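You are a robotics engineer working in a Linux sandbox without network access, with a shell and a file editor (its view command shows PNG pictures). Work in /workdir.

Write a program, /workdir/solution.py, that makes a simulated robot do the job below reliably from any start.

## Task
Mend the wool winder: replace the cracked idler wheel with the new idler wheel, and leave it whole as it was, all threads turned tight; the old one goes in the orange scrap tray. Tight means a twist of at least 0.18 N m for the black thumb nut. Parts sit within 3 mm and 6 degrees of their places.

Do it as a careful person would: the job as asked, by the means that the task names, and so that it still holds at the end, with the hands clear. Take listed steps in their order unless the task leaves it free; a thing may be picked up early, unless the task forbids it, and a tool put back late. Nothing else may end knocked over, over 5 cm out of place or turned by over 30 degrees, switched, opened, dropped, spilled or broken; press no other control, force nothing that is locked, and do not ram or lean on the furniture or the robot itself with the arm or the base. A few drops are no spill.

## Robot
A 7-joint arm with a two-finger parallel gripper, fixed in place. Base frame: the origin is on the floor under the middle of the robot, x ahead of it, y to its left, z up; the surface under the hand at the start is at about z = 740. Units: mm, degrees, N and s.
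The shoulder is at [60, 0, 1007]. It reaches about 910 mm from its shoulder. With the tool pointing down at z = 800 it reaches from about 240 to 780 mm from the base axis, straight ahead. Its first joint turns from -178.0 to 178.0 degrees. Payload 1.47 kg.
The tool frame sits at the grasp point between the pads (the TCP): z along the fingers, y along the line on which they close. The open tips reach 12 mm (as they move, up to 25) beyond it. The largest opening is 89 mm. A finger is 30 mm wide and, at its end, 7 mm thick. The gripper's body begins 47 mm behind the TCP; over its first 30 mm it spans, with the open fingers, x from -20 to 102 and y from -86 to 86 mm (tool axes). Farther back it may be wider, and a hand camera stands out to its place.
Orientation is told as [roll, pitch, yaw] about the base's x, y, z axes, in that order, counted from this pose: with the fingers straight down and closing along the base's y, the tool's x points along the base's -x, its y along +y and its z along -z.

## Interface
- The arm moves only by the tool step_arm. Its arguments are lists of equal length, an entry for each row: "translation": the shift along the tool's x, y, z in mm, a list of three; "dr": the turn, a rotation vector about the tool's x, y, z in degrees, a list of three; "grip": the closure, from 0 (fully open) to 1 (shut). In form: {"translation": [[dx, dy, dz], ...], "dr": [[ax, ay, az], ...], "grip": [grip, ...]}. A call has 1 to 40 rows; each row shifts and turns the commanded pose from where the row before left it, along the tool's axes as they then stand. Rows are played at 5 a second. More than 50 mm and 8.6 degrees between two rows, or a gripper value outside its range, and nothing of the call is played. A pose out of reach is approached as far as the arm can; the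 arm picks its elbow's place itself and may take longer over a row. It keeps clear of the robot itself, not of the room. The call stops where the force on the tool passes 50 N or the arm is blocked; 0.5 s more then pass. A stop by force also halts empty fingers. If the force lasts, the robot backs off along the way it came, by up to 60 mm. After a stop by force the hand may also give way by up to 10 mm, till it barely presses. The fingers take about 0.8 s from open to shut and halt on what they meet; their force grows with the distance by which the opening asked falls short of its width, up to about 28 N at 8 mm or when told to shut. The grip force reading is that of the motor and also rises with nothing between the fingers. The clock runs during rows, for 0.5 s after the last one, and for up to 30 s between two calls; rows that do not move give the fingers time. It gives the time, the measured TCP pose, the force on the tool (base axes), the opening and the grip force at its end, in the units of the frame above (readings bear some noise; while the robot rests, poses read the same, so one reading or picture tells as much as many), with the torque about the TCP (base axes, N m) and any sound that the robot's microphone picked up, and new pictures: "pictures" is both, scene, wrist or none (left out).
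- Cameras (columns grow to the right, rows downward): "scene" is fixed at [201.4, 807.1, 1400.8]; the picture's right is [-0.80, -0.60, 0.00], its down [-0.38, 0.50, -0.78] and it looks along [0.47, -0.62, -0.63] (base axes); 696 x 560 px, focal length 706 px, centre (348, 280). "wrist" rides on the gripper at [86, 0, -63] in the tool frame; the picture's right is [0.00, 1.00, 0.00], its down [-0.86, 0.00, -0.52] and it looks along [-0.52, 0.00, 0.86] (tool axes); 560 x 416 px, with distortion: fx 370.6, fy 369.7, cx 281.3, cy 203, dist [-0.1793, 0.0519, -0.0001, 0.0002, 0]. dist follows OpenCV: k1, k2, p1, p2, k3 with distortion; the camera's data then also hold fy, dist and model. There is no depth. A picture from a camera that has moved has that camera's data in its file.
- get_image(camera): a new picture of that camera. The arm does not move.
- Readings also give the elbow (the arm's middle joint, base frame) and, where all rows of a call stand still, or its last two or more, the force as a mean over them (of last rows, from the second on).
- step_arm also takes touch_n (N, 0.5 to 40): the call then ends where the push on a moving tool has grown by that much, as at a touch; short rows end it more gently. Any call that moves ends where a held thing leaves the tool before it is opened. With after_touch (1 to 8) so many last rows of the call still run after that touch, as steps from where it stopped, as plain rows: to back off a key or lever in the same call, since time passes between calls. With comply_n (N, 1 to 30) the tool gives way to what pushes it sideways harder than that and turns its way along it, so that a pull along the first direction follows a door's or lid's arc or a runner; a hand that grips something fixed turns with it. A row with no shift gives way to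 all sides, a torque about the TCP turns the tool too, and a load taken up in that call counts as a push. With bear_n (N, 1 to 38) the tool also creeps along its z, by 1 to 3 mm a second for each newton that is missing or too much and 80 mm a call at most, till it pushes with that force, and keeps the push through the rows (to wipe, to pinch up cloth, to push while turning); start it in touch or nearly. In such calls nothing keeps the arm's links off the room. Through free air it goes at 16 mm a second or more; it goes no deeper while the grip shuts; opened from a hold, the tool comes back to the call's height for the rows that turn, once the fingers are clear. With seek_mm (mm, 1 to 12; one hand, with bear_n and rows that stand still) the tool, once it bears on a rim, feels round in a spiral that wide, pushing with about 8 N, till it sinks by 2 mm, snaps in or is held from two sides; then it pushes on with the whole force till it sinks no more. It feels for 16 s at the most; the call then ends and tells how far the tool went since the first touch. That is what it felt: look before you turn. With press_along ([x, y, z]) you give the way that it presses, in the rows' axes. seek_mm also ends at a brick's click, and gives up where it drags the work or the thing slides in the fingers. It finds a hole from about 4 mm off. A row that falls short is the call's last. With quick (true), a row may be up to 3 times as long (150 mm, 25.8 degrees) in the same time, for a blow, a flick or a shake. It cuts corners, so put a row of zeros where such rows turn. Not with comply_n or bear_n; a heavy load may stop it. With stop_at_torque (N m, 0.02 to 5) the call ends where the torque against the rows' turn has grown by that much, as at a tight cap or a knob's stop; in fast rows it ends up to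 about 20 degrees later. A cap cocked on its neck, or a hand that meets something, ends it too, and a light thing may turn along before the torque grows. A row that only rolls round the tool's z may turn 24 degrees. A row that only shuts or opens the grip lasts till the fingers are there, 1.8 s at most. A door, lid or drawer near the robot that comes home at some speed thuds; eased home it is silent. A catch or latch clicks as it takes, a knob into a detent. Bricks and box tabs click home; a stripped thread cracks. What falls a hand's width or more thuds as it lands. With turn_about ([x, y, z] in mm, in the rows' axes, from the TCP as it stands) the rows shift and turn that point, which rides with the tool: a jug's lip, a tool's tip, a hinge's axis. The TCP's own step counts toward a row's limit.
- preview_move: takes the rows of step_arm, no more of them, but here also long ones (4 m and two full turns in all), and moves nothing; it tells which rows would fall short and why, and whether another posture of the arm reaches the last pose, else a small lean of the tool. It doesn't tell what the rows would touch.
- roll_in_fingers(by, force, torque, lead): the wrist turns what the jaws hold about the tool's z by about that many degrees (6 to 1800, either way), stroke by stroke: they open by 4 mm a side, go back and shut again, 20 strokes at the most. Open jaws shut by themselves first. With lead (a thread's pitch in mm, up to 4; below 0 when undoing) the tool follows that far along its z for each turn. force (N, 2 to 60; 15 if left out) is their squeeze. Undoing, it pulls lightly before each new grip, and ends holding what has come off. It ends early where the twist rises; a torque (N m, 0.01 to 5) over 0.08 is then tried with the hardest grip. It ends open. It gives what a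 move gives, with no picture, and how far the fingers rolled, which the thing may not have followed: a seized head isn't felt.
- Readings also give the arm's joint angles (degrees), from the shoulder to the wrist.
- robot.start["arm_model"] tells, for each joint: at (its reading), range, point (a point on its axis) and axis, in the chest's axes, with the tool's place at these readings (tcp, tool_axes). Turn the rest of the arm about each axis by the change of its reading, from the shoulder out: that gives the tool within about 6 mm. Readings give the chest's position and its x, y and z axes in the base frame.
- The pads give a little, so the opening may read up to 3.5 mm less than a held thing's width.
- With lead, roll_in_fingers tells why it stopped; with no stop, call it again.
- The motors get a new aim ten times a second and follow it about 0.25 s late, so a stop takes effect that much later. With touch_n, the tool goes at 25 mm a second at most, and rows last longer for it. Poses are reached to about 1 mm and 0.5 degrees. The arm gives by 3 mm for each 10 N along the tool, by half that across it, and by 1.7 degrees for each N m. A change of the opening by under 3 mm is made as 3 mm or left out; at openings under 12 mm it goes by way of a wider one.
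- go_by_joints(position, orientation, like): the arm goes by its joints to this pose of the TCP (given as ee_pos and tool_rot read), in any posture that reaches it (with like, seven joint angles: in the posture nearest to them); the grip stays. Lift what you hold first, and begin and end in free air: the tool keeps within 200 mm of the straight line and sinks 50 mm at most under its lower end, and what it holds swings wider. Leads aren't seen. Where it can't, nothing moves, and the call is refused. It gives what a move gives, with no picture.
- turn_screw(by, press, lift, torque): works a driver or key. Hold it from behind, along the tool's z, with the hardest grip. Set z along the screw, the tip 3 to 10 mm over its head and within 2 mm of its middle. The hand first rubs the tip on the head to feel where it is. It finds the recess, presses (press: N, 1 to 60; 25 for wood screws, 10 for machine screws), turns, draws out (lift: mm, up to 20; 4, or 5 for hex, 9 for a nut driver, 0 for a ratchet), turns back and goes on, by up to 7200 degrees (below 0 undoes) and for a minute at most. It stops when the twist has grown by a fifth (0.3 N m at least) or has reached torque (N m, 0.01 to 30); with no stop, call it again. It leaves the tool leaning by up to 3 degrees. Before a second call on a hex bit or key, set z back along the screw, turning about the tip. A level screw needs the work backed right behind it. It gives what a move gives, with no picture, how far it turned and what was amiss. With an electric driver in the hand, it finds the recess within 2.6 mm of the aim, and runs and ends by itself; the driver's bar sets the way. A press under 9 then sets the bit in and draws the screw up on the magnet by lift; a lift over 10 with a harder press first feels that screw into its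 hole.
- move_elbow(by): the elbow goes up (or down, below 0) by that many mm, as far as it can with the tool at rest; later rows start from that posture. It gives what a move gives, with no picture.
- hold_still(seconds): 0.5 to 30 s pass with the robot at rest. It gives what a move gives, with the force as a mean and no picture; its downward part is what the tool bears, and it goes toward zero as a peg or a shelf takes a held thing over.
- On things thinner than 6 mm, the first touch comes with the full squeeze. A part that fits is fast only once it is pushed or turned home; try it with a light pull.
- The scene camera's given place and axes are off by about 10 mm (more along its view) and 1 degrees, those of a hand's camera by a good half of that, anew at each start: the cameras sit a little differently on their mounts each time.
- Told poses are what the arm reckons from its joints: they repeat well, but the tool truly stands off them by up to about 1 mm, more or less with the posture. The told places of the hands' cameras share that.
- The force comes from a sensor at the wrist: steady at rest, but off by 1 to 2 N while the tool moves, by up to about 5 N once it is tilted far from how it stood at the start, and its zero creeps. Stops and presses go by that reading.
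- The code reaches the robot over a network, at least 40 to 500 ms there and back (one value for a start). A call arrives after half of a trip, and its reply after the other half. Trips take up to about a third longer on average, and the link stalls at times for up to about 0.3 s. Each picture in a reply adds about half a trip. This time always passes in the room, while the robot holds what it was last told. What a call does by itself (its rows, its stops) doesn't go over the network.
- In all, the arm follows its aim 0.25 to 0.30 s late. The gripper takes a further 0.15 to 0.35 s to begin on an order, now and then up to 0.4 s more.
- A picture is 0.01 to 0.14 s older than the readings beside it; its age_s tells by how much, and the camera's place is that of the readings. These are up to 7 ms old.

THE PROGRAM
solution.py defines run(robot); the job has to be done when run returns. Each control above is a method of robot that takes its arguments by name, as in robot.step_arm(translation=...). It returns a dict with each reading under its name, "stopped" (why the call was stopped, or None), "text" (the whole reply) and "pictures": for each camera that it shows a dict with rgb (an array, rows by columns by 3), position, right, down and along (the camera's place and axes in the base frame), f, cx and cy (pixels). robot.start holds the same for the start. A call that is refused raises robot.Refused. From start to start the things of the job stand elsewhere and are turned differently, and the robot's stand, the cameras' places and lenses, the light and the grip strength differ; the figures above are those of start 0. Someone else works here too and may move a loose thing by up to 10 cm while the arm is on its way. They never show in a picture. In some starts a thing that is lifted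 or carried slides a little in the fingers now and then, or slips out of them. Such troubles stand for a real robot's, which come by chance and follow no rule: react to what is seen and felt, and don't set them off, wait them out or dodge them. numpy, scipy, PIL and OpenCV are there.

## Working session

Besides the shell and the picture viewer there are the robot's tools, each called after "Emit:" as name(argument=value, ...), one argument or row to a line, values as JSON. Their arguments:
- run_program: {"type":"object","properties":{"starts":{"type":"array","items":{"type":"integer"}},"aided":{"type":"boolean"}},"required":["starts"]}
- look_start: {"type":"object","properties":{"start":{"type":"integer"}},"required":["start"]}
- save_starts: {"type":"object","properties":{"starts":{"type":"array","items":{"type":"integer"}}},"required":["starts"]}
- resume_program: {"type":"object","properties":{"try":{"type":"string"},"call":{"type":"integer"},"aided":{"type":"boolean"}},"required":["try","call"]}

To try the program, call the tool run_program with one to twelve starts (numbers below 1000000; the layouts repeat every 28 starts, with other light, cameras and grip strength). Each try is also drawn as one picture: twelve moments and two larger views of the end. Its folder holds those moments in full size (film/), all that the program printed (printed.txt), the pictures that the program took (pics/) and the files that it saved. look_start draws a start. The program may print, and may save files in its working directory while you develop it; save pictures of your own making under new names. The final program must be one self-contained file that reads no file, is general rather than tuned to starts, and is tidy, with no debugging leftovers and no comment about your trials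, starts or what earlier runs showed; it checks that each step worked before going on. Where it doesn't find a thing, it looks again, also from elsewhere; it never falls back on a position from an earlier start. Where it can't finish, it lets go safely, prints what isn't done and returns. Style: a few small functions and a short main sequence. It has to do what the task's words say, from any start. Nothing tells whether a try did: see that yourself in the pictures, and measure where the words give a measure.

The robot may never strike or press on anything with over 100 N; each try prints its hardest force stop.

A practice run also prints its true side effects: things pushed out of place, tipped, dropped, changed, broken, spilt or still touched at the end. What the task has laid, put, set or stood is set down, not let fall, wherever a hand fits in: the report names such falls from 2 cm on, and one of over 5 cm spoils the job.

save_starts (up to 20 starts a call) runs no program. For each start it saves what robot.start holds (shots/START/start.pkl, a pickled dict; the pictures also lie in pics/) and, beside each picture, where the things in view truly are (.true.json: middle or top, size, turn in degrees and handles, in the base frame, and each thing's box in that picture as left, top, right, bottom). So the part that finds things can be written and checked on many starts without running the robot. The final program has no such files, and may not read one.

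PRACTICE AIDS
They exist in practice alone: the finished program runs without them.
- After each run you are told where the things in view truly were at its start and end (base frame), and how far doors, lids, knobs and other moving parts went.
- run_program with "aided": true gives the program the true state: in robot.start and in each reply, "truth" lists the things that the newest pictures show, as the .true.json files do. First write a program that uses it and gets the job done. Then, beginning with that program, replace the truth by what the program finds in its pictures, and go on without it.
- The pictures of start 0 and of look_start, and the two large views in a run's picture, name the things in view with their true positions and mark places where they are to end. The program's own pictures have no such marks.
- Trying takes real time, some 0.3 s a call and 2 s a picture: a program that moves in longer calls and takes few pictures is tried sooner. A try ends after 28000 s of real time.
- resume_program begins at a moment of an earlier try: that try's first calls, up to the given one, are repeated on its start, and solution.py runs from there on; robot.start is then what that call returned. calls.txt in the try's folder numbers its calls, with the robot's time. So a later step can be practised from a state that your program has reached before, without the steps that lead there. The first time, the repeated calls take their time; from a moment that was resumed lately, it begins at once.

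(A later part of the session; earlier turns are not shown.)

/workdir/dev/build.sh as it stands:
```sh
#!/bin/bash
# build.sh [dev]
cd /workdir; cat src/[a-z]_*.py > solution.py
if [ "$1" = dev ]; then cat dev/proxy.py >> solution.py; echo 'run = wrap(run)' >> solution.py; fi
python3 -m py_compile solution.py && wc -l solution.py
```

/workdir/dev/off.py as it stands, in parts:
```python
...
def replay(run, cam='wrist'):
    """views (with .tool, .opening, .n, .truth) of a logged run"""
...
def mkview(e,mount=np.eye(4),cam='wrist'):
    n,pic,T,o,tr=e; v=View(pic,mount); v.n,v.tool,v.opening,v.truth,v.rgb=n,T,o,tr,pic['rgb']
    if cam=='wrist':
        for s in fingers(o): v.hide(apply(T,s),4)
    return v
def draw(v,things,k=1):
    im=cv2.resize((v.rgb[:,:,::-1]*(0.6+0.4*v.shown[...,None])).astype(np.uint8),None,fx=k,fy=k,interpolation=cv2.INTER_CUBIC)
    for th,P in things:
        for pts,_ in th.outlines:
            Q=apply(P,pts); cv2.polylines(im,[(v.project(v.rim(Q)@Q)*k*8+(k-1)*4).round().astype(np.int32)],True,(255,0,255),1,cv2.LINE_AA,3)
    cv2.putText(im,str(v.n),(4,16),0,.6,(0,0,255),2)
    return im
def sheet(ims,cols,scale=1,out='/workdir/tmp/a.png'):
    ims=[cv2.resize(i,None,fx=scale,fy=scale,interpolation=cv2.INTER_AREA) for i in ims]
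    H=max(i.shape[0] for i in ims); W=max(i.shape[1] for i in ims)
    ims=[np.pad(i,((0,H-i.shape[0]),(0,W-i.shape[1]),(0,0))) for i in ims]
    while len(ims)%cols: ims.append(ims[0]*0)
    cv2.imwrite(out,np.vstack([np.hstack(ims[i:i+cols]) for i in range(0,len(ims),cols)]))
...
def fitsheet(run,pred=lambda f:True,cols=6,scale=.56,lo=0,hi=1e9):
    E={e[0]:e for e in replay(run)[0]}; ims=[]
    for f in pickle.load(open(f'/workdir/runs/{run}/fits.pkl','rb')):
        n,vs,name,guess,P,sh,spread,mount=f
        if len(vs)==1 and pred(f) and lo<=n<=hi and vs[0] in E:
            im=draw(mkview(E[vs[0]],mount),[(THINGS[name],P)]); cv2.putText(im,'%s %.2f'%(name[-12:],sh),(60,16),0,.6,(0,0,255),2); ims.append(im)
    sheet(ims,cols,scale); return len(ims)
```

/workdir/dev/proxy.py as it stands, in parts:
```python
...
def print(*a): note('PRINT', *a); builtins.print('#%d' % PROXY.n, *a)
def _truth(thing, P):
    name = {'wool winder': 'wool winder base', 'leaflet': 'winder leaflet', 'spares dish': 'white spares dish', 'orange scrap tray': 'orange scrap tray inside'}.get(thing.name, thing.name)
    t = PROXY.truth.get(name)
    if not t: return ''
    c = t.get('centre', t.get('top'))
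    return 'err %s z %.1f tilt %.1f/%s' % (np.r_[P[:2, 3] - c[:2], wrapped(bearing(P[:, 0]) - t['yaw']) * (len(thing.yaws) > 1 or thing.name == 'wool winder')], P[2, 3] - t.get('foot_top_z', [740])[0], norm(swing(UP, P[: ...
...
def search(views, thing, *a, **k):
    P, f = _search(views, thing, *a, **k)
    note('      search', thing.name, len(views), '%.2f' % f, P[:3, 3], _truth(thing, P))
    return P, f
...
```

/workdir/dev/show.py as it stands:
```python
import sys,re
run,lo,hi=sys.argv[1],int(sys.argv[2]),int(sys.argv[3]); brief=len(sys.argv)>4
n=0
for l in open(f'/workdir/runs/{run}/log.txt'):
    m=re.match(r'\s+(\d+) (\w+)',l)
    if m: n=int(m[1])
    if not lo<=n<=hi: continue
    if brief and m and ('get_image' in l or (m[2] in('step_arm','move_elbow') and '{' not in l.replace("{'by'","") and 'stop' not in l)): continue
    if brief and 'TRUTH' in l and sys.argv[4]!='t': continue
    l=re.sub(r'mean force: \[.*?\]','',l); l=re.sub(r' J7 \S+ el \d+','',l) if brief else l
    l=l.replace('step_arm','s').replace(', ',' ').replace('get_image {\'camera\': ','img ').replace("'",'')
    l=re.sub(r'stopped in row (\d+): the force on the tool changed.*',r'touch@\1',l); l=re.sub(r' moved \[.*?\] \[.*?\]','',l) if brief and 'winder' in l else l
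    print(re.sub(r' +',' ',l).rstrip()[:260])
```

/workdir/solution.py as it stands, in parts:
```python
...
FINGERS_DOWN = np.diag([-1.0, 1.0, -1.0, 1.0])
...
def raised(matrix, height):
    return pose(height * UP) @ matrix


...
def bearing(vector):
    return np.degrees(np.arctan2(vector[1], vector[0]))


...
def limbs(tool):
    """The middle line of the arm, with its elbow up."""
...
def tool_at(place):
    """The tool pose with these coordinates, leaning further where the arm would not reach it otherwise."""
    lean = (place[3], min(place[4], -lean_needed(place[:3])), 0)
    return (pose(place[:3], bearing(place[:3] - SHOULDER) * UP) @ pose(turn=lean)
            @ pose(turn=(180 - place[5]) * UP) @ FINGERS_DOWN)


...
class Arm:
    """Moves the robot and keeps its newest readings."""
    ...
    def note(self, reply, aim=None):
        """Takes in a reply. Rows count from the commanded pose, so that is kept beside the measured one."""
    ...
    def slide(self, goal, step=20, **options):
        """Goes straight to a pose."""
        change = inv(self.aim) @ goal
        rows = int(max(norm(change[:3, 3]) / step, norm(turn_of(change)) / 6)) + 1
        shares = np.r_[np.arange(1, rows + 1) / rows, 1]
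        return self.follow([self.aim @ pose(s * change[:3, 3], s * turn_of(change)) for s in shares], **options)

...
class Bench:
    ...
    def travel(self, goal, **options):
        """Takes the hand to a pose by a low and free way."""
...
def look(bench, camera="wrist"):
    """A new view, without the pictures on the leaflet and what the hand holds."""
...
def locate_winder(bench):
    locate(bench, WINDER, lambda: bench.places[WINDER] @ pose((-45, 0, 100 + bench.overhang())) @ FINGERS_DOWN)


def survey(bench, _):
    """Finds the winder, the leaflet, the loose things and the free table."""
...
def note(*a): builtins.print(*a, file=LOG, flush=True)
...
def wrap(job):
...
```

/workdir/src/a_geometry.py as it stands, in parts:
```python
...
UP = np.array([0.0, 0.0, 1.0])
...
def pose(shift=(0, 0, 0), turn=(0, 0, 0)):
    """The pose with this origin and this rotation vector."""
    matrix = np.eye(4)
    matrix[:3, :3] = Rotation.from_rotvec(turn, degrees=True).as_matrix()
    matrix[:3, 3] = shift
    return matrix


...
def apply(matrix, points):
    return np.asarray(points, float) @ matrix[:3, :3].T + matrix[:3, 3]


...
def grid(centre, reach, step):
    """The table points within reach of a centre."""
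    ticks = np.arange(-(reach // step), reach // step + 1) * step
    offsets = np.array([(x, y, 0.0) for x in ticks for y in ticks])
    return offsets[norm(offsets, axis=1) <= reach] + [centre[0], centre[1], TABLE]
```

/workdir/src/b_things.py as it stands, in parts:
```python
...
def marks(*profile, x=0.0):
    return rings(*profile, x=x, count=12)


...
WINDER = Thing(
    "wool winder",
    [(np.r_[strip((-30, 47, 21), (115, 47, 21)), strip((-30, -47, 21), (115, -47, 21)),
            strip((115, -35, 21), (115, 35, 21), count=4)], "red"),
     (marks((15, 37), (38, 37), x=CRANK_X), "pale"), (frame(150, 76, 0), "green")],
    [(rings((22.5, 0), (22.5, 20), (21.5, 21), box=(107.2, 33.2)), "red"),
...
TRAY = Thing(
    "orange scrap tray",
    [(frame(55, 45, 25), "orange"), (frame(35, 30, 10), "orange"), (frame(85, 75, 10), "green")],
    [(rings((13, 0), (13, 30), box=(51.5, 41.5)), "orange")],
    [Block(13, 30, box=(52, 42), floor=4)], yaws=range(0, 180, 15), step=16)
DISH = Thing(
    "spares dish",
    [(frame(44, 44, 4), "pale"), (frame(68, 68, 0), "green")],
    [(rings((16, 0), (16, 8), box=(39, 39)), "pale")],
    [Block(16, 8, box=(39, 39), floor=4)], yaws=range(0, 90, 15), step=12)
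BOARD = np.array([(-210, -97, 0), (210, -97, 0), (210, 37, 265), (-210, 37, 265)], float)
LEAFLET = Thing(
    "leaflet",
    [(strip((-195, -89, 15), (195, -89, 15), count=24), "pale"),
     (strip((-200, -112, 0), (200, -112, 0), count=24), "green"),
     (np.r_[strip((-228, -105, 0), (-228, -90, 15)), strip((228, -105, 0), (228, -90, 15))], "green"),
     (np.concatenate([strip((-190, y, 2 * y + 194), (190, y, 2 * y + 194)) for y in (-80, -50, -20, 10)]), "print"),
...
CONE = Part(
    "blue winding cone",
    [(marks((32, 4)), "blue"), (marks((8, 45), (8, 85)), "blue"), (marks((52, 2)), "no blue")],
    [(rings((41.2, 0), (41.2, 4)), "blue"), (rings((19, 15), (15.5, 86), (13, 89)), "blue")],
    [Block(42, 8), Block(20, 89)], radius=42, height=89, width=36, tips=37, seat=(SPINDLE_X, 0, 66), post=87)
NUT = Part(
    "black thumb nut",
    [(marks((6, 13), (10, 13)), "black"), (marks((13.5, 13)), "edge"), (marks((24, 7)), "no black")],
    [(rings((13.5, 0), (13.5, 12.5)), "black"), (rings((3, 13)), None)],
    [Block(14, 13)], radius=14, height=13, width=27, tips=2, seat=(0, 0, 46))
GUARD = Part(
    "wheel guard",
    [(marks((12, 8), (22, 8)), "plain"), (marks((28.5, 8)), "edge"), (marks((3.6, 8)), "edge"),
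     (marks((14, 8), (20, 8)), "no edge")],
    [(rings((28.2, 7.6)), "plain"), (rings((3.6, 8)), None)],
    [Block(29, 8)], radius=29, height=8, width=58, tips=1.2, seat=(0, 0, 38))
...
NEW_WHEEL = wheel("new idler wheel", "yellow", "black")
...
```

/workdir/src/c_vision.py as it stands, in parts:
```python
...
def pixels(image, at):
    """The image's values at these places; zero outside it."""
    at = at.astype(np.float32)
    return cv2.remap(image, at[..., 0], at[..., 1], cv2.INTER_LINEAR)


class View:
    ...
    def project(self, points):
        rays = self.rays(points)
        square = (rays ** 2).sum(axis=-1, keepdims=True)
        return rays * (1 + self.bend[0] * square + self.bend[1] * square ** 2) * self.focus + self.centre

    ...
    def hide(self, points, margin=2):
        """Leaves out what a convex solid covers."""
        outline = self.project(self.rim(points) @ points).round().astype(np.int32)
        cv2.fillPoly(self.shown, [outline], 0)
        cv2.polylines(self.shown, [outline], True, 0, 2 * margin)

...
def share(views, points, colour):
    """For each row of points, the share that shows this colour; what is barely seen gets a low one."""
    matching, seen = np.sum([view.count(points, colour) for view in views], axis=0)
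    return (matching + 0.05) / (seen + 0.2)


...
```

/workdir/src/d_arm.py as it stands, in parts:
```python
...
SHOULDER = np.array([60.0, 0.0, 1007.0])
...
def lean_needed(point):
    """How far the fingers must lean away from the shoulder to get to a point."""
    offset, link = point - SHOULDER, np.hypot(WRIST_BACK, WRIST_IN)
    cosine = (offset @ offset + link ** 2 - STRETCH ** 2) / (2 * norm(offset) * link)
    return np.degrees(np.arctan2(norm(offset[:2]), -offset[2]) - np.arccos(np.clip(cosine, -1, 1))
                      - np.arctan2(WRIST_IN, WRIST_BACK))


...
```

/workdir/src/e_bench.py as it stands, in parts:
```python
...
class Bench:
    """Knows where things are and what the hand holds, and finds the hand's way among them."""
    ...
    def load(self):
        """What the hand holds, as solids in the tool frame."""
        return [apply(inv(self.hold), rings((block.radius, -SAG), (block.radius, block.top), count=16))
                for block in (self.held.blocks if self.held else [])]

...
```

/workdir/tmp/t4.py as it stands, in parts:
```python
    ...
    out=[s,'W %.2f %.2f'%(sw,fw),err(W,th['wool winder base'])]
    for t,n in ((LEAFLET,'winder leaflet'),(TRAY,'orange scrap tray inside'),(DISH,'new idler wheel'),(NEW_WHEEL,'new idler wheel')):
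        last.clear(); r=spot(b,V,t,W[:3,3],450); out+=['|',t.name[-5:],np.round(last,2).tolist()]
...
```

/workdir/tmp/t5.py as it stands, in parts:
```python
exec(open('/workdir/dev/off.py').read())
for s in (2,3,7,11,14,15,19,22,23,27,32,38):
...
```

```bash
cd /workdir && cat > tmp/t6.py <<'E'
exec(open('/workdir/dev/off.py').read())
NAMES={WINDER:'wool winder base',TRAY:'orange scrap tray inside',LEAFLET:'winder leaflet',DISH:'white spares dish',NEW_WHEEL:'new idler wheel',CONE:'blue winding cone',NUT:'black thumb nut',GUARD:'wheel guard'}
ims=[]
for run in sys.argv[1:]:
    E,_=replay(run); F=pickle.load(open(f'runs/{run}/fits.pkl','rb')); mount=F[-1][-1]
    V=[mkview(e,mount) for e in E[:4]]; tr=E[min(len(E)-1,12)][4]; b=Bench(None)
    for t,n in NAMES.items():
        if n in tr: c=tr[n].get('centre',tr[n].get('top')); b.places[t]=pose([c[0],c[1],740],tr[n]['yaw']*UP)
    for v in V: v.hide(apply(b.places[LEAFLET],BOARD))
    W=b.places[WINDER][:3,3]; P=np.array([(W[0]+x,W[1]+y,740) for y in range(450,-450,-2) for x in range(-450,450,2)],float)
    cols=[]; 
    acc=np.zeros((len(P),3)); wt=np.zeros(len(P))
    for v in V:
        at=v.project(P).reshape(450,450,2); w=pixels(v.shown,at).ravel(); acc+=pixels(v.rgb,at).reshape(-1,3)*w[:,None]; wt+=w
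    im=(acc/np.maximum(wt,1e-3)[:,None]).reshape(450,450,3)[:,:,::-1].astype(np.uint8).copy()
    px=lambda p:(int((p[0]-W[0]+450)/2),int((W[1]+450-p[1])/2))
    S=grid(W,320,20); ok=share(V,S[:,None]+marks((30,0),(60,0)),'green')>0.7
    for s,o in zip(S,ok):
        if o: cv2.circle(im,px(s),1,(255,0,0) if lean_needed(s+90*UP)<-1 else (0,0,255),-1)
    for t in (CONE,NUT,GUARD): cv2.circle(im,px(b.places[t][:,3]),int(t.radius/2),(255,0,255),1)
    cv2.line(im,px(W),px(SHOULDER),(255,255,255),1); cv2.putText(im,run,(4,16),0,.5,(0,255,255),1); ims.append(im)
sheet(ims,3,1)
E
python3 tmp/t6.py 012_start46 012_start47 012_start42 012_start43 012_start44 012_start51
```

```text
(no output)
```

View /workdir/tmp/a.png

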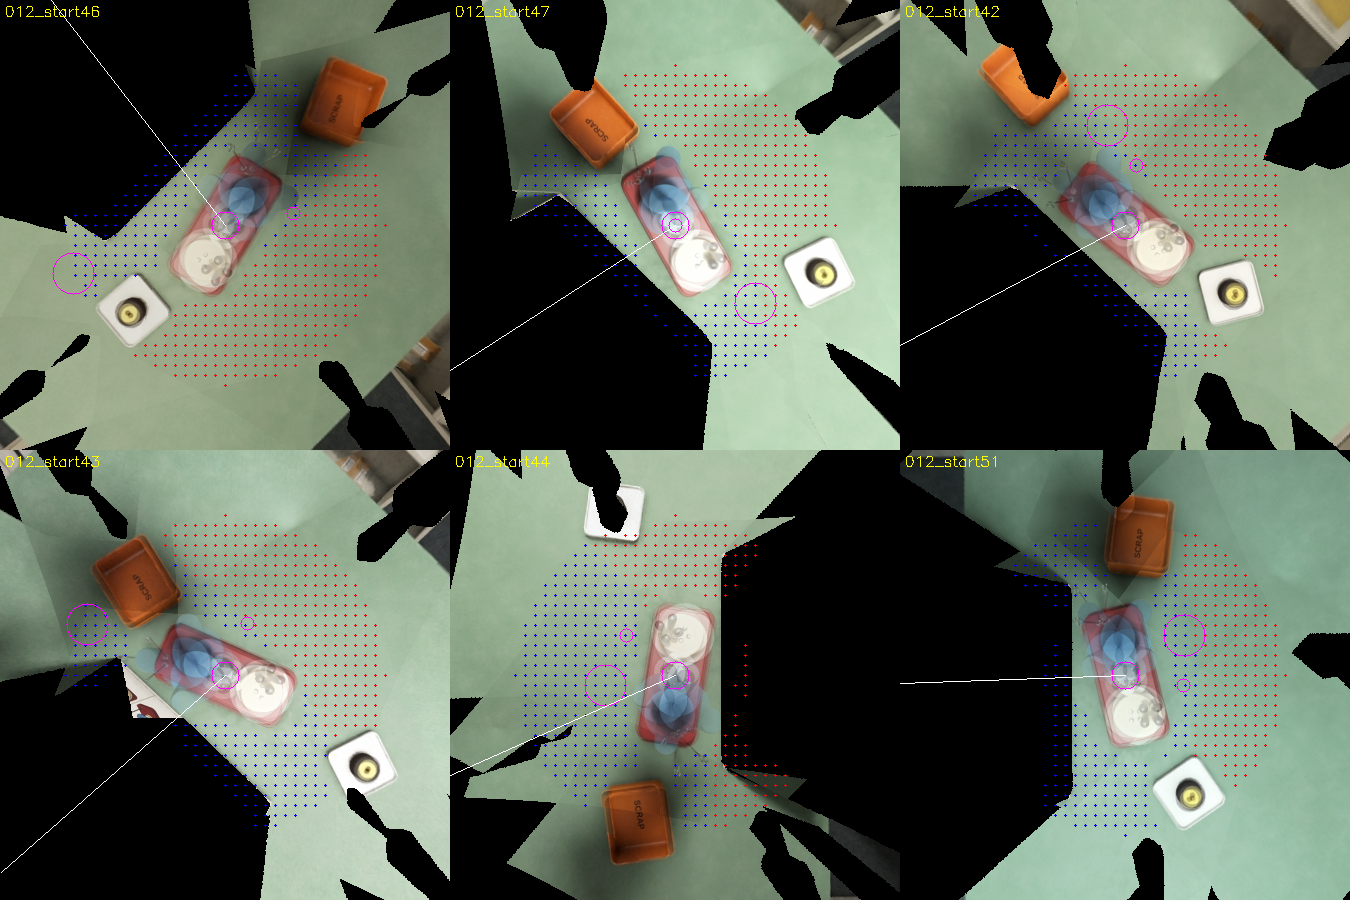

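```bash
cd /workdir && python3 dev/show.py 012_start46 88 106 | grep -v "TRUTH\|search" | cut -c1-200; echo; for s in 40 41 42 43 44 45 48 49 50 51; do echo "== $s"; grep -c SPOT runs/012_start$s/log.txt;  grep "SPOT.*False" runs/012_start$s/log.txt; grep -c "seek_mm" runs/012_start$s/log.txt; done | tr '\n' ' '
```

```text
 88 s 1 t 377.6 p [658.6 -260.7 769.1] r [0.0 0.0 159.6] F [-0.2 -0.2 -0.1] Tz 0.01 o 65.9 J7 -1.3 el 1159
 89 s 2 t 378.8 p [658.6 -260.7 769.2] r [0.0 0.0 159.6] F [-0.3 -0.4 0.0] Tz 0.01 o 65.9 J7 -1.3 el 1159
 90 s 3 t 380.2 p [658.4 -260.3 790.7] r [0.0 0.1 159.6] F [-0.3 -0.2 -0.2] Tz 0.0 o 65.9 J7 -1.4 el 1168
 91 s 5 t 382.1 p [658.6 -260.4 861.7] r [0.0 0.1 159.6] F [-0.3 -0.3 -0.2] Tz 0.0 o 65.9 J7 -1.7 el 1190
 92 img wrist}
 fit orange scrap tray 1 0.64 [ 658.8 -260.8 740. ] moved [ 0.1 -0.4 0. ] [0. 0. 0.1] err [-0.2 2.2 0.3] z 0.0 tilt 0.0/None
 SPOT orange scrap tray True like 0.75 err [-0.2 2.2 0.3] z 0.0 tilt 0.0/None
 93 img wrist}
 fit cracked idler wheel 1 0.85 [ 658.8 -260.1 744. ] moved [0.2 0.6 0. ] [0. 0. 0.] err [-0.2 0.9 -0. ] z 0.0 tilt 0.0/0
 fit cracked idler wheel 1 0.00 [ 441.1 -491.5 763. ] moved [-0. 0. 0.] [0. 0. 0.] err [-217.9 -230.5 -0. ] z 19.0 tilt 0.0/0
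 SPOT cracked idler wheel True like 0.86 err [-0.2 0.9 -0. ] z 0.0 tilt 0.0/0
STEP put_on new idler wheel
 94 s 15 t 387.4 p [433.5 -523.6 844.1] r [1.5 12.4 115.8] F [-0.6 -0.3 -0.6] Tz 0.02 o 65.9 J7 8.7 el 1223
 95 s 10 t 390.2 p [258.2 -637.1 834.6] r [0.1 20.1 90.2] F [-0.2 -0.4 -0.4] Tz 0.02 o 65.9 J7 13.9 el 1212
 96 img wrist}
 fit new idler wheel 1 0.91 [ 256.8 -659.5 744. ] moved [-1.9 -0.4 0. ] [0. 0. 0.] err [ 0.8 -0.5 -0. ] z 0.0 tilt 0.0/0
 fit new idler wheel 1 0.00 [ 441.1 -491.5 763. ] moved [-0. 0. 0.] [0. 0. 0.] err [185.1 167.5 0. ] z 19.0 tilt 0.0/0
 SPOT new idler wheel True like 0.73 err [ 0.8 -0.5 -0. ] z 0.0 tilt 0.0/0
 97 s 1 t 392.4 p [258.2 -637.1 834.6] r [0.2 20.1 90.2] F [-0.4 -0.7 -0.4] Tz 0.02 o 70.1 J7 13.9 el 1212
 98 s 2 t 393.6 p [258.2 -637.1 834.6] r [0.2 20.1 90.2] F [-0.4 -0.6 -0.3] Tz 0.02 o 70.1 J7 13.9 el 1212
 99 s 3 {touch_n: 8} t 396.4 p [256.4 -653.3 792.5] r [0.2 20.1 90.2] F [-0.6 -0.5 -0.1] Tz 0.03 o 70.1 J7 12.6 el 1185
 100 img wrist}
 fit new idler wheel 1 0.97 [ 256.7 -659.1 744. ] moved [-0. 0.3 0. ] [0. 0. 0.] err [ 0.7 -0.1 -0. ] z 0.0 tilt 0.0/0
 101 s 7 {touch_n: 5} t 399.1 p [256.6 -660.6 772.2] r [0.1 19.6 89.7] F [-0.5 -0.2 -0.4] Tz 0.04 o 70.1 J7 12.7 el 1170
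 102 s 1 t 401.3 p [256.7 -660.6 772.6] r [0.0 19.7 89.7] F [-0.3 -0.2 -0.3] Tz 0.03 o 50.9 J7 12.7 el 1170
 103 s 2 t 402.6 p [256.7 -660.6 772.6] r [0.0 19.7 89.7] F [-0.4 -0.4 -0.4] Tz 0.04 o 50.9 J7 12.7 el 1170
 104 s 4 t 404.2 p [257.0 -660.3 787.2] r [0.1 19.6 89.7] F [-0.3 -0.3 -0.8] Tz 0.01 o 50.9 J7 12.8 el 1177
PRINT new idler wheel: there is no free spot for it
 105 s 13 t 407.6 p [256.8 -659.7 842.0] r [0.0 19.6 89.7] F [-0.2 -0.7 -0.6] Tz 0.01 o 50.9 J7 13.2 el 1200
PRINT new idler wheel: there is no free spot for it
 106 s 13 t 411.1 p [256.0 -659.8 896.7] r [0.0 19.7 89.7] F [-0.3 -0.5 -0.9] Tz 0.01 o 50.9 J7 14.6 el 1218
PRINT new idler wheel: there is no free spot for it

== 40 24 0 == 41 24 0 == 42 24 2 == 43 24 0 == 44 28       SPOT new idler wheel False       SPOT new idler wheel False 0 == 45 27       SPOT orange scrap tray False       SPOT orange scrap tray False       SPOT orange scrap tray False       SPOT cracked idler wheel False 0 == 48 24 0 == 49 24 3 == 50 26 0 == 51 24 2 
```

```bash
cd /workdir && cat > dev/stat.py <<'E'
import sys,re,pickle,glob,numpy as np
np.set_printoptions(precision=1,suppress=True,linewidth=200)
# per run: nut twist, presses, seeks, things moved by others, slides
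for d in sorted(glob.glob(f'/workdir/runs/{sys.argv[1]}_*'),key=lambda d:int(d.split('start')[1])):
    log=pickle.load(open(d+'/log.pkl','rb')); out=[]; tw=[]; pr=[]; sk=[]; rolls=[]
    for n,(name,kw,r) in enumerate(log):
        if name=='roll_in_fingers': rolls.append(int(float(re.search(r'fingers rolled: (\S+)',r['text'])[1])))
        if name=='step_arm' and len(kw['dr'])==2 and abs(kw['dr'][0][2]-1.5)<1e-3: tw.append(round(abs(r['ft_torque'][2]-log[n-1][2]['ft_torque'][2]),2))
        if kw.get('touch_n')==8 and abs(r['opening']-16)<2 and r['stopped']: pr.append(round(r['ee_pos'][2]-25.2,1))
        if 'seek_mm' in kw: sk.append((n,round(log[n-1][2]['ee_pos'][2]),round(r['ee_pos'][2])))
        if 'leant' in r.get('text','') or 'thud' in r.get('text','') or 'crack' in r.get('text','').split('truth')[0].replace('cracked',''): out.append((n,re.findall(r'[^\n]*(?:leant|thud|sound)[^\n]*',r['text'])))
    print(d.split('/')[-1],'rolls',sum(x for x in rolls if x<0),sum(x for x in rolls if x>0),'twist',tw,'tops',pr,'seeks',sk,out[:3])
E
python3 dev/stat.py 012; for s in 40 41 42 43 44 45 46 48 49 50 51; do grep "SPOT wool" runs/012_start$s/log.txt | sed 's/.*err \[\(.*\)\] z.*/\1/' | python3 -c "
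import sys,numpy as np
a=np.array([[float(x) for x in l.split()] for l in sys.stdin]); print($s,len(a),a.mean(0).round(1),np.abs(a).max(0))"; done
```

```text
012_start40 rolls -2160 2161 twist [0.27] tops [777.3, 786.7, 799.8, 895.1] seeks [] []
012_start41 rolls -2160 2161 twist [0.37] tops [777.2, 786.6, 799.5, 894.8] seeks [] []
012_start42 rolls -2410 2114 twist [0.28] tops [776.9, 786.1, 799.2, 894.9] seeks [(127, 802, 787), (179, 825, 819)] []
012_start43 rolls -2160 2161 twist [0.29] tops [777.5, 786.9, 799.8, 895.5] seeks [] []
012_start44 rolls -2160 2161 twist [0.23] tops [776.4, 785.6, 798.7] seeks [] []
012_start45 rolls -2160 2161 twist [0.34] tops [777.3, 786.7, 799.7, 895.5] seeks [] []
012_start46 rolls -2160 0 twist [] tops [] seeks [] []
012_start47 rolls -2440 0 twist [] tops [] seeks [] [(46, ['the forearm leant on something, up to 8 N']), (56, ['the forearm leant on something, up to 40 N']), (59, ['the forearm leant on something, up to 62 N'])]
012_start48 rolls -2160 2170 twist [0.34] tops [777.1, 786.5, 799.7, 895.3] seeks [] []
012_start49 rolls -2160 2180 twist [0.42] tops [777.0, 786.4, 799.4, 894.9] seeks [(120, 803, 788), (170, 825, 819), (208, 871, 867)] []
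012_start50 rolls -2160 2161 twist [0.29] tops [776.1, 785.6, 798.7, 894.1] seeks [] []
012_start51 rolls -2430 2161 twist [0.24] tops [777.0, 786.1, 799.1, 894.7] seeks [(208, 875, 875), (210, 875, 875)] []
40 12 [-0.5 -0.5  0.3] [0.6 1.4 0.4]
41 12 [-0.6 -1.5 -0.4] [0.9 1.8 0.5]
42 12 [-0.3  1.2 -0.2] [0.6 1.5 0.3]
43 12 [-1.4  1.3  0.9] [1.9 1.5 1. ]
44 14 [-0.3 -1.5  0.2] [3.6 1.8 1.6]
45 12 [ 0.6 -0.5  0.4] [1.3 0.7 0.9]
46 4 [ 1.   0.4 -0.3] [1.1 0.5 0.3]
48 12 [-0.   1.3  0.1] [0.9 1.6 0.2]
49 12 [0.1 0.1 0.8] [0.3 0.4 1.1]
50 12 [-0.5  0.   0.6] [0.7 0.4 0.8]
51 12 [-0.6  1.4 -0.2] [0.9 1.6 0.4]
```

```bash
cd /workdir && python3 dev/show.py 012_start44 222 232 | cut -c1-220; echo; python3 dev/show.py 012_start44 0 999 | grep -B4 -A3 "SPOT.*False" | cut -c1-160 | grep -v "^ [0-9]* s \|img"; echo; python3 dev/show.py 012_start45 0 999 | grep -B5 -A1 "SPOT.*False" | cut -c1-160 | grep -v "^ [0-9]* s "
```

```text
 222 s 5 t 767.3 p [683.0 231.0 929.0] r [-0.3 0.2 -98.8] F [-0.1 0.0 0.0] Tz 0.0 o 50.4 J7 -56.0 el 1183
 223 s 10 t 770.1 p [696.7 324.3 865.0] r [1.2 0.8 -98.9] F [-0.2 0.4 0.0] Tz 0.0 o 50.4 J7 -50.0 el 1103
 224 img wrist}
 fit wool winder 1 0.78 [689.6 279.5 740. ] moved [0. 0.3 0. ] [0. 0. 0.1] err [-0.4 -1.5 0.2] z 0.0 tilt 0.0/0
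 SPOT wool winder True like 0.56 err [-0.4 -1.5 0.2] z 0.0 tilt 0.0/0
 225 s 1 t 771.6 p [696.6 324.5 864.8] r [1.2 0.8 -98.9] F [-0.2 0.1 0.3] Tz 0.01 o 16.4 J7 -50.0 el 1103
 226 s 2 t 772.6 p [696.6 324.5 864.8] r [1.2 0.8 -98.9] F [-0.3 0.2 0.4] Tz 0.0 o 16.4 J7 -50.0 el 1103
 227 s 7 {touch_n: 8} t 779.2 p [682.1 232.0 937.8] r [0.2 0.3 -98.5] F [-0.1 -0.2 0.3] Tz -0.01 o 16.4 J7 -56.2 el 1187
 228 s 19 {touch_n: 8} t 783.6 p [682.7 231.4 919.5] r [0.0 0.2 -99.1] F [-0.7 -0.2 7.3] Tz 0.01 o 16.4 J7 -55.6 el 1185
 229 s 3 t 784.8 p [682.1 231.7 937.6] r [-0.1 0.0 -99.0] F [-0.2 0.2 0.0] Tz 0.0 o 16.4 J7 -55.8 el 1185
 230 s 1 t 786.0 p [682.1 231.7 937.6] r [-0.1 0.0 -99.0] F [-0.2 0.2 0.1] Tz 0.01 o 30.4 J7 -55.8 el 1185
 231 s 2 t 787.0 p [682.1 231.7 937.6] r [-0.1 0.0 -99.0] F [-0.3 0.1 0.0] Tz 0.0 o 30.4 J7 -55.8 el 1185
 232 s 2 t 788.0 p [682.3 231.8 940.3] r [-0.1 0.0 -99.0] F [-0.4 0.3 0.2] Tz 0.0 o 30.4 J7 -55.8 el 1185

 fit new idler wheel 4 0.11 [690.6 281.8 763. ] moved [-1.9 0.8 0. ] [ 0. 0. -0.] err [ 120.6 -324.2 -0. ] z 19.0 tilt 0.0/0
 search new idler wheel 4 0.51 [586.4 617.3 744. ] err [16.4 11.3 0. ] z 0.0 tilt 0.0/0
 fit new idler wheel 4 0.40 [579.6 619.7 744. ] moved [-6.9 2.3 0. ] [0. 0. 0.] err [ 9.6 13.7 0. ] z 0.0 tilt 0.0/0
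 fit new idler wheel 4 0.42 [579.3 619.9 744. ] moved [-7.2 2.6 0. ] [0. 0. 0.] err [ 9.3 13.9 0. ] z 0.0 tilt 0.0/0
 SPOT new idler wheel False
STEP take_off blue winding cone
--
 fit new idler wheel 4 0.12 [689.6 282. 763. ] moved [-0.9 0.5 0. ] [0. 0. 0.] err [ 119.6 -324. -0. ] z 19.0 tilt 0.0/0
 search new idler wheel 4 0.49 [912.6 159.2 740. ] err [ 342.6 -446.8 0. ] z -4.0 tilt 0.0/0
 fit new idler wheel 4 0.04 [909.8 161.6 740. ] moved [-2.8 2.4 0. ] [0. 0. 0.] err [ 339.8 -444.4 0. ] z -4.0 tilt 0.0/0
 fit new idler wheel 4 0.05 [913.4 162.9 740. ] moved [0.8 3.7 0. ] [0. 0. 0.] err [ 343.4 -443.1 0. ] z -4.0 tilt 0.0/0
 SPOT new idler wheel False

 87 img wrist}
 fit orange scrap tray 1 0.37 [622.7 -27.5 740. ] moved [ 0.4 -1. 0. ] [0. 0. 0.9] err [ -2.3 1.5 -179.8] z 0.0 tilt 0.0/None
 search orange scrap tray 1 0.86 [620. -33.4 740. ] err [ -5. -4.4 -174.7] z 0.0 tilt 0.0/None
 fit orange scrap tray 1 0.17 [620.5 -31.7 740. ] moved [ 1.5 -0.8 0. ] [0. 0. 0.2] err [ -4.5 -2.7 -174.5] z 0.0 tilt 0.0/None
 fit orange scrap tray 1 0.38 [615.9 -28.4 740. ] moved [5.8 2.8 0. ] [ 0. 0. -5.1] err [ -9.1 0.6 -179.8] z 0.0 tilt 0.0/None
 SPOT orange scrap tray False
 88 img scene}
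--
 96 img wrist}
 fit orange scrap tray 4 0.39 [622.1 -26.9 740. ] moved [ 1.1 -0.5 0. ] [0. 0. 0.9] err [ -2.9 2.1 -179.8] z 0.0 tilt 0.0/None
 search orange scrap tray 4 0.79 [625.3 -33.4 740. ] err [ 0.3 -4.4 -179.7] z 0.0 tilt 0.0/None
 fit orange scrap tray 4 0.34 [623.4 -34.9 740. ] moved [-1.3 2.2 0. ] [ 0. 0. -0.2] err [ -1.6 -5.9 -179.9] z 0.0 tilt 0.0/None
 fit orange scrap tray 4 0.41 [624.1 -27.8 740. ] moved [5.7 0.4 0. ] [ 0. 0. -2.4] err [ -0.9 1.2 177.9] z 0.0 tilt 0.0/None
 SPOT orange scrap tray False
--
 104 img wrist}
 fit orange scrap tray 4 0.35 [623. -27.8 740. ] moved [ 0.1 -1.3 0. ] [ 0. 0. -1.5] err [ -2. 1.2 177.8] z 0.0 tilt 0.0/None
 search orange scrap tray 4 0.78 [623.5 -33.4 740. ] err [ -1.5 -4.4 178.7] z 0.0 tilt 0.0/None
 fit orange scrap tray 4 0.28 [623.8 -33.4 740. ] moved [-0.1 -0.3 0. ] [0. 0. 0.4] err [ -1.2 -4.4 179.1] z 0.0 tilt 0.0/None
 fit orange scrap tray 4 0.38 [627.9 -27.2 740. ] moved [ 5.6 -5.1 0. ] [ 0. 0. -0.6] err [ 2.9 1.8 178. ] z 0.0 tilt 0.0/None
 SPOT orange scrap tray False
--
 fit cracked idler wheel 1 0.00 [621.9 -28.1 744. ] moved [0. 0. 0.] [0. 0. 0.] err [-1.1 -0.1 0. ] z 0.0 tilt 0.0/0
 fit cracked idler wheel 1 0.28 [669.5 278.2 763. ] moved [ 0.9 -1.5 0. ] [0. 0. 0.] err [ 46.5 306.2 0. ] z 19.0 tilt 0.0/0
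 search cracked idler wheel 1 0.25 [466.3 -36. 740. ] err [-156.7 -8. 0. ] z -4.0 tilt 0.0/0
 fit cracked idler wheel 1 0.00 [466.3 -36. 740. ] moved [0. 0. 0.] [0. 0. 0.] err [-156.7 -8. 0. ] z -4.0 tilt 0.0/0
 fit cracked idler wheel 1 0.00 [466.3 -36. 740. ] moved [0. 0. 0.] [0. 0. 0.] err [-156.7 -8. 0. ] z -4.0 tilt 0.0/0
 SPOT cracked idler wheel False
STEP put_on new idler wheel
```

```bash
cd /workdir && cat > tmp/t7.py <<'E'
exec(open('/workdir/dev/off.py').read())
ims=[]
for a in sys.argv[1:]:
    run,n,names=a.split(':'); E={e[0]:e for e in replay(run)[0]}; n=min(k for k in E if k>=int(n)); v=mkview(E[n])
    ims+=[draw(v,[]),(np.clip(v.tones**2,0,1)*255).astype(np.uint8)[:,:,::-1].copy()]
    ims.append((np.stack([v.masks[k] for k in names.split(',')][::-1],2)*255).astype(np.uint8))
sheet(ims,3,.75)
E
grep -n "get_image" runs/012_start45/log.txt | sed -n 18,40p | awk '{print $2}' | tr '\n' ' '; python3 tmp/t7.py 012_start45:87:orange,green,brown 012_start45:116:orange,green,brown 012_start44:3:yellow,green,black
```

```text
87 88 90 92 94 96 98 100 102 104 106 108 110 112 113 116 120 131 135 142 149 156 160 
```

View /workdir/tmp/a.png

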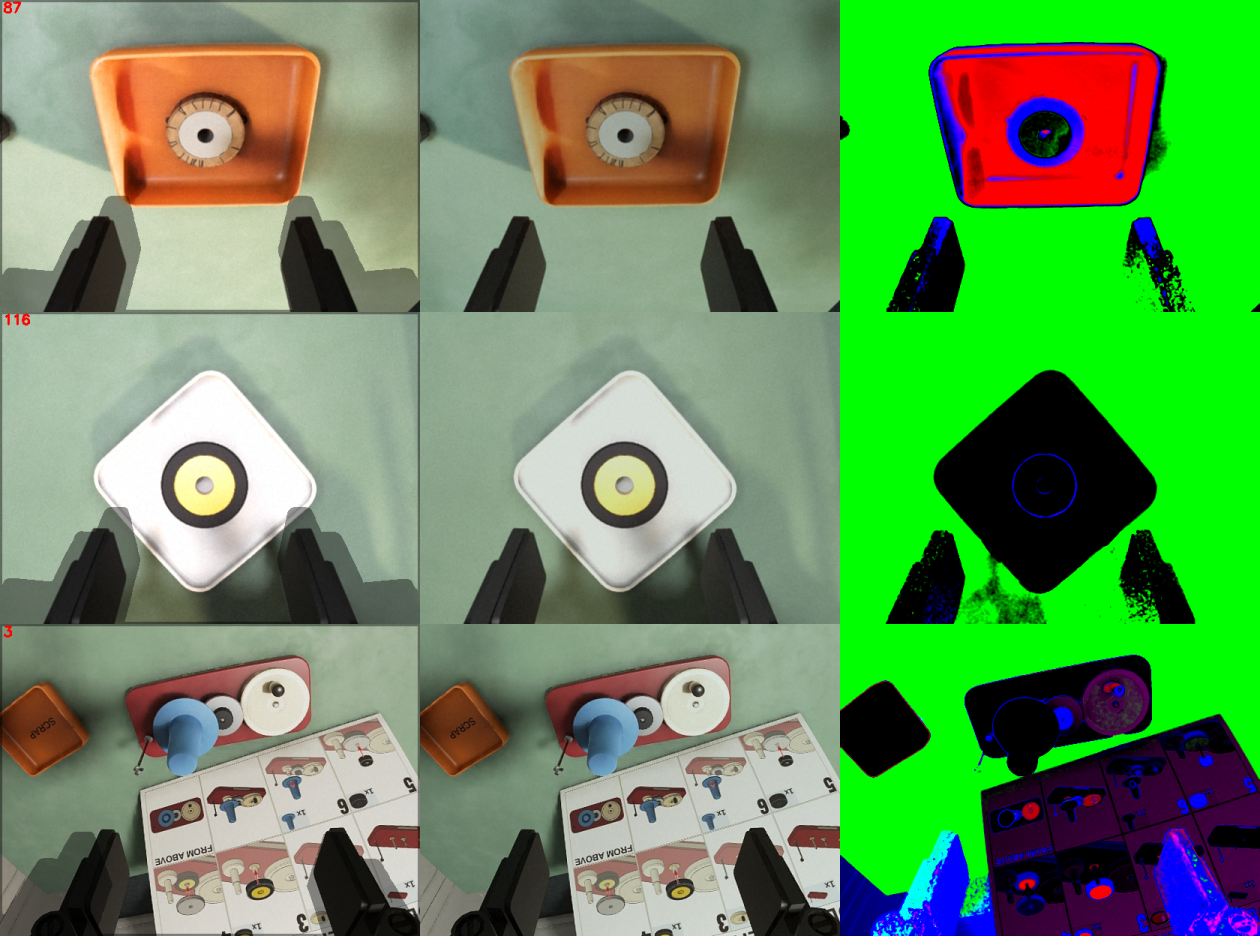

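```bash
cd /workdir && sed -i 's/\[(rings((13, 0), (13, 30), box=(51.5, 41.5)), "orange")\]/[(rings((13, 0), (13, 30), box=(51.5, 41.5)), "no green")]/' src/b_things.py && dev/build.sh dev && cat >> solution.py <<'E'

def job(robot):
    bench = Bench(Arm(robot)); arm = bench.arm
    def show(tag):
        line = limbs(arm.tool); print(tag, arm.reading['ee_pos'], arm.reading['joint angles'], 'elbow', round(arm.reading['elbow'][2]), round(line[13, 2]), (arm.reading['stopped'] or '')[:60])
    hint = search([look(bench, "scene")], WINDER, grid(SHOULDER, 900, WINDER.step), WINDER.step)[0][:3, 3]
    show('start')
    arm.slide(raised(arm.aim, 1140 - arm.aim[2, 3]))
    place = np.r_[hint[:2], 1140, 0, 0, -135]; tool = tool_at(place)
    like = [bearing(hint - SHOULDER), 10, 0, 70, 0, 80, place[5]]
    arm.note(robot.go_by_joints(position=tool[:3,3].tolist(), orientation=Rotation.from_matrix((tool @ FINGERS_DOWN)[:3,:3]).as_euler("xyz", degrees=True).tolist(), like=like))
    show('joints')
    survey(bench, None); show('surveyed')
    locate_winder(bench); show('winder')
    for t in (TRAY, NEW_WHEEL):
        if t in bench.places:
            bench.travel(tool_at(np.r_[bench.places[t][:2, 3], 860, 0, 0, 100 if t is TRAY else -100])); show(t.name)
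    locate_winder(bench); show('winder')
run = wrap(job)
E
```

```text
1086 solution.py
```

Emit:
run_program(
  starts=[47,46,44,3],
)

```text
start 47: the program ran to its end; ended at 66 s after 30 calls; force stops 0; side effects: none; picture: runs/013_start47/film.png
truly, at the start (base frame, mm): wool winder base middle [573.0, 328.0, 791.0], turned 120.0 degrees; crank wheel middle [610.0, 264.0, 784.0], turned 120.0 degrees; cone spindle middle [549.0, 370.0, 795.0], turned 120.0 degrees; new idler wheel middle [856.0, 240.0, 751.0], turned 117.0 degrees; wheel guard middle [573.0, 328.0, 782.0], turned 120.0 degrees; blue winding cone middle [549.0, 370.0, 850.0], turned 120.0 degrees; black thumb nut middle [573.0, 328.0, 793.0], turned 120.0 degrees; cracked idler wheel middle [573.0, 328.0, 770.0], turned 120.0 degrees; orange scrap tray inside top [415.0, 514.0, 744.0], turned 134.0 degrees; winder leaflet middle [427.0, 173.0, 873.0], turned 136.0 degrees
truly, at the end (base frame, mm): wool winder base middle [573.0, 328.0, 791.0], turned 120.0 degrees; crank wheel middle [610.0, 264.0, 784.0], turned 120.0 degrees; cone spindle middle [549.0, 370.0, 795.0], turned 120.0 degrees; new idler wheel middle [856.0, 240.0, 751.0], turned 117.0 degrees; wheel guard middle [573.0, 328.0, 782.0], turned 120.0 degrees; blue winding cone middle [549.0, 370.0, 850.0], turned 120.0 degrees; black thumb nut middle [573.0, 328.0, 793.0], turned 120.0 degrees; cracked idler wheel middle [573.0, 328.0, 770.0], turned 120.0 degrees; orange scrap tray inside top [415.0, 514.0, 744.0], turned 134.0 degrees; winder leaflet middle [427.0, 173.0, 873.0], turned 136.0 degrees; white spares dish middle [856.0, 240.0, 744.0], turned 117.0 degrees; orange scrap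 tray middle [415.0, 514.0, 755.0], turned 134.0 degrees
#2 start [418.5, 6.8, 1063.1] [77.0, -48.0, -50.6, 121.4, -34.9, 92.9, -144.7] elbow 1228 1297 
#4 joints [559.7, 338.3, 1139.8] [32.7, 33.7, 3.1, 41.6, -1.8, 102.5, -134.2] elbow 1222 1221 
#20 surveyed [586.1, 311.5, 930.0] [51.4, 32.1, -27.9, 82.7, 15.5, 69.0, 80.9] elbow 1230 1237 
#22 winder [598.4, 290.0, 865.7] [48.9, 35.7, -26.6, 88.1, 17.5, 60.4, 77.1] elbow 1218 1225 
#23 orange scrap tray [415.5, 514.9, 860.1] [70.1, 37.5, -19.7, 84.3, 13.7, 60.5, 92.3] elbow 1209 1213 
#26 new idler wheel [859.8, 240.6, 860.9] [13.9, 67.6, 7.0, 42.2, -8.8, 38.2, -96.6] elbow 1071 1072 
#31 winder [597.8, 289.3, 865.2] [46.0, 34.6, -22.6, 88.7, 14.5, 59.5, 78.9] elbow 1220 1225 
#31 real 72.7967734336853 cpu 13.37092425

start 46: the program ran to its end; ended at 73 s after 29 calls; force stops 0; side effects: none; picture: runs/013_start46/film.png
truly, at the start (base frame, mm): wool winder base middle [440.0, -492.0, 791.0], turned 59.0 degrees; crank wheel middle [401.0, -556.0, 784.0], turned 59.0 degrees; cone spindle middle [465.0, -451.0, 795.0], turned 59.0 degrees; new idler wheel middle [256.0, -659.0, 751.0], turned 40.0 degrees; wheel guard middle [440.0, -492.0, 782.0], turned 59.0 degrees; blue winding cone middle [465.0, -451.0, 850.0], turned 59.0 degrees; black thumb nut middle [440.0, -492.0, 793.0], turned 59.0 degrees; cracked idler wheel middle [440.0, -492.0, 770.0], turned 59.0 degrees; orange scrap tray inside top [659.0, -263.0, 744.0], turned 69.0 degrees; winder leaflet middle [284.0, -307.0, 873.0], turned 45.0 degrees; orange scrap tray middle [659.0, -263.0, 755.0], turned 69.0 degrees
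truly, at the end (base frame, mm): wool winder base middle [440.0, -492.0, 791.0], turned 59.0 degrees; crank wheel middle [401.0, -556.0, 784.0], turned 59.0 degrees; cone spindle middle [465.0, -451.0, 795.0], turned 59.0 degrees; new idler wheel middle [256.0, -659.0, 751.0], turned 40.0 degrees; wheel guard middle [440.0, -492.0, 782.0], turned 59.0 degrees; blue winding cone middle [465.0, -451.0, 850.0], turned 59.0 degrees; black thumb nut middle [440.0, -492.0, 793.0], turned 59.0 degrees; cracked idler wheel middle [440.0, -492.0, 770.0], turned 59.0 degrees; orange scrap tray inside top [659.0, -263.0, 744.0], turned 69.0 degrees; white spares dish middle [256.0, -659.0, 744.0], turned 40.0 degrees; winder leaflet middle [284.0, -307.0, 873.0], turned 45.0 degrees; orange scrap tray middle [659.0, -263.0, 755.0], turned 69.0 degrees
#2 start [430.5, -169.7, 1067.9] [-43.4, -14.7, 16.3, 115.0, 4.3, 79.0, 151.7] elbow 1303 1304 
#4 joints [433.7, -493.3, 1139.7] [-54.5, 34.1, 3.6, 41.9, -2.3, 98.9, -134.2] elbow 1220 1221 
#20 surveyed [430.6, -509.2, 930.1] [-35.4, 36.4, -26.9, 75.9, 16.5, 71.8, 58.7] elbow 1215 1221 
#22 winder [417.8, -530.1, 864.9] [-38.1, 41.5, -25.6, 78.5, 18.7, 64.1, 54.7] elbow 1195 1202 
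#24 orange scrap tray [656.2, -261.3, 859.9] [-9.5, 43.6, -21.1, 74.6, 16.0, 64.7, 91.6] elbow 1186 1191 
#27 new idler wheel [259.7, -659.8, 859.9] [-69.0, 52.7, -7.8, 56.4, 6.4, 71.3, -102.6] elbow 1143 1144 
#30 winder [416.8, -529.8, 865.0] [-33.4, 43.0, -32.6, 78.7, 23.9, 65.0, 52.0] elbow 1191 1204 
#30 real 74.78279209136963 cpu 11.764810221

start 44: the program ran to its end; ended at 65 s after 29 calls; force stops 0; side effects: none; picture: runs/013_start44/film.png
truly, at the start (base frame, mm): wool winder base middle [690.0, 281.0, 791.0], turned -99.0 degrees; crank wheel middle [702.0, 354.0, 784.0], turned -99.0 degrees; cone spindle middle [682.0, 233.0, 795.0], turned -99.0 degrees; new idler wheel middle [570.0, 606.0, 751.0], turned -98.0 degrees; wheel guard middle [690.0, 281.0, 782.0], turned -99.0 degrees; blue winding cone middle [682.0, 233.0, 850.0], turned -99.0 degrees; black thumb nut middle [690.0, 281.0, 793.0], turned -99.0 degrees; cracked idler wheel middle [690.0, 281.0, 770.0], turned -99.0 degrees; orange scrap tray inside top [618.0, 6.0, 744.0], turned -83.0 degrees; white spares dish middle [570.0, 606.0, 744.0], turned -98.0 degrees
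truly, at the end (base frame, mm): wool winder base middle [690.0, 281.0, 791.0], turned -99.0 degrees; crank wheel middle [702.0, 354.0, 784.0], turned -99.0 degrees; cone spindle middle [682.0, 233.0, 795.0], turned -99.0 degrees; new idler wheel middle [570.0, 606.0, 751.0], turned -98.0 degrees; wheel guard middle [690.0, 281.0, 782.0], turned -99.0 degrees; blue winding cone middle [682.0, 233.0, 850.0], turned -99.0 degrees; black thumb nut middle [690.0, 281.0, 793.0], turned -99.0 degrees; cracked idler wheel middle [690.0, 281.0, 770.0], turned -99.0 degrees; orange scrap tray inside top [618.0, 6.0, 744.0], turned -83.0 degrees; winder leaflet middle [880.0, 310.0, 873.0], turned -90.0 degrees; white spares dish middle [570.0, 606.0, 744.0], turned -98.0 degrees; orange scrap tray middle [618.0, 6.0, 755.0], turned -83.0 degrees
#2 start [425.1, 323.5, 1048.8] [39.6, 1.7, 2.0, 101.5, -0.1, 76.9, -138.5] elbow 1298 1298 
#4 joints [675.1, 267.4, 1140.2] [21.7, 36.0, 3.9, 42.2, -2.5, 86.9, -133.9] elbow 1213 1214 
#21 surveyed [692.9, 299.7, 929.8] [25.5, 54.5, -0.2, 41.8, -0.1, 82.2, -55.7] elbow 1135 1134 
#23 winder [695.9, 325.0, 864.1] [26.9, 60.2, 0.3, 42.3, -0.2, 76.0, -54.0] elbow 1107 1107 
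#26 orange scrap tray [618.1, 3.1, 859.7] [32.1, 28.0, -36.5, 103.9, 19.8, 54.6, 86.8] elbow 1246 1255 
#30 winder [696.4, 325.3, 864.5] [27.3, 60.1, -0.7, 42.4, 0.7, 75.8, -54.2] elbow 1107 1107 
#30 real 72.7600314617157 cpu 12.376296334

start 3: the program ran to its end; ended at 75 s after 31 calls; force stops 0; side effects: none; picture: runs/013_start3/film.png
truly, at the start (base frame, mm): wool winder base middle [628.0, -5.0, 791.0], turned -75.0 degrees; crank wheel middle [608.0, 67.0, 784.0], turned -75.0 degrees; cone spindle middle [641.0, -51.0, 795.0], turned -75.0 degrees; new idler wheel middle [585.0, 258.0, 751.0], turned -118.0 degrees; wheel guard middle [628.0, -5.0, 782.0], turned -75.0 degrees; blue winding cone middle [641.0, -51.0, 850.0], turned -75.0 degrees; black thumb nut middle [628.0, -5.0, 793.0], turned -75.0 degrees; cracked idler wheel middle [628.0, -5.0, 770.0], turned -75.0 degrees; orange scrap tray inside top [646.0, -238.0, 744.0], turned -84.0 degrees; orange scrap tray middle [646.0, -238.0, 755.0], turned -84.0 degrees
truly, at the end (base frame, mm): wool winder base middle [628.0, -5.0, 791.0], turned -75.0 degrees; crank wheel middle [608.0, 67.0, 784.0], turned -75.0 degrees; cone spindle middle [641.0, -51.0, 795.0], turned -75.0 degrees; new idler wheel middle [585.0, 258.0, 751.0], turned -118.0 degrees; wheel guard middle [628.0, -5.0, 782.0], turned -75.0 degrees; blue winding cone middle [641.0, -51.0, 850.0], turned -75.0 degrees; black thumb nut middle [628.0, -5.0, 793.0], turned -75.0 degrees; cracked idler wheel middle [628.0, -5.0, 770.0], turned -75.0 degrees; orange scrap tray inside top [646.0, -238.0, 744.0], turned -84.0 degrees; winder leaflet middle [874.0, 34.0, 873.0], turned -90.0 degrees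; white spares dish middle [585.0, 258.0, 744.0], turned -118.0 degrees; orange scrap tray middle [646.0, -238.0, 755.0], turned -84.0 degrees
#2 start [393.3, -244.6, 1061.6] [-39.1, -12.9, 2.5, 115.0, 0.6, 77.8, 143.3] elbow 1304 1304 
#4 joints [617.9, 9.1, 1140.0] [-2.7, 20.8, 5.3, 61.3, -2.0, 97.8, -133.7] elbow 1262 1262 
#22 surveyed [623.2, 12.9, 930.3] [3.0, 19.7, -2.0, 97.6, 1.0, 62.8, -104.7] elbow 1265 1265 
#24 winder [616.1, 37.6, 865.0] [4.6, 22.7, -0.8, 104.6, 0.4, 52.6, -102.2] elbow 1257 1257 
#27 orange scrap tray [649.9, -241.5, 859.8] [7.0, 47.1, -43.5, 78.6, 33.2, 67.3, 82.2] elbow 1179 1203 
#30 new idler wheel [582.3, 255.9, 859.9] [21.7, 27.6, 5.1, 98.0, -2.7, 54.5, -98.0] elbow 1242 1243 
#32 winder [616.9, 37.6, 864.8] [5.7, 22.8, -2.1, 104.5, 1.2, 52.5, -103.1] elbow 1257 1257 
#32 real 76.199697971344 cpu 11.900797121
```

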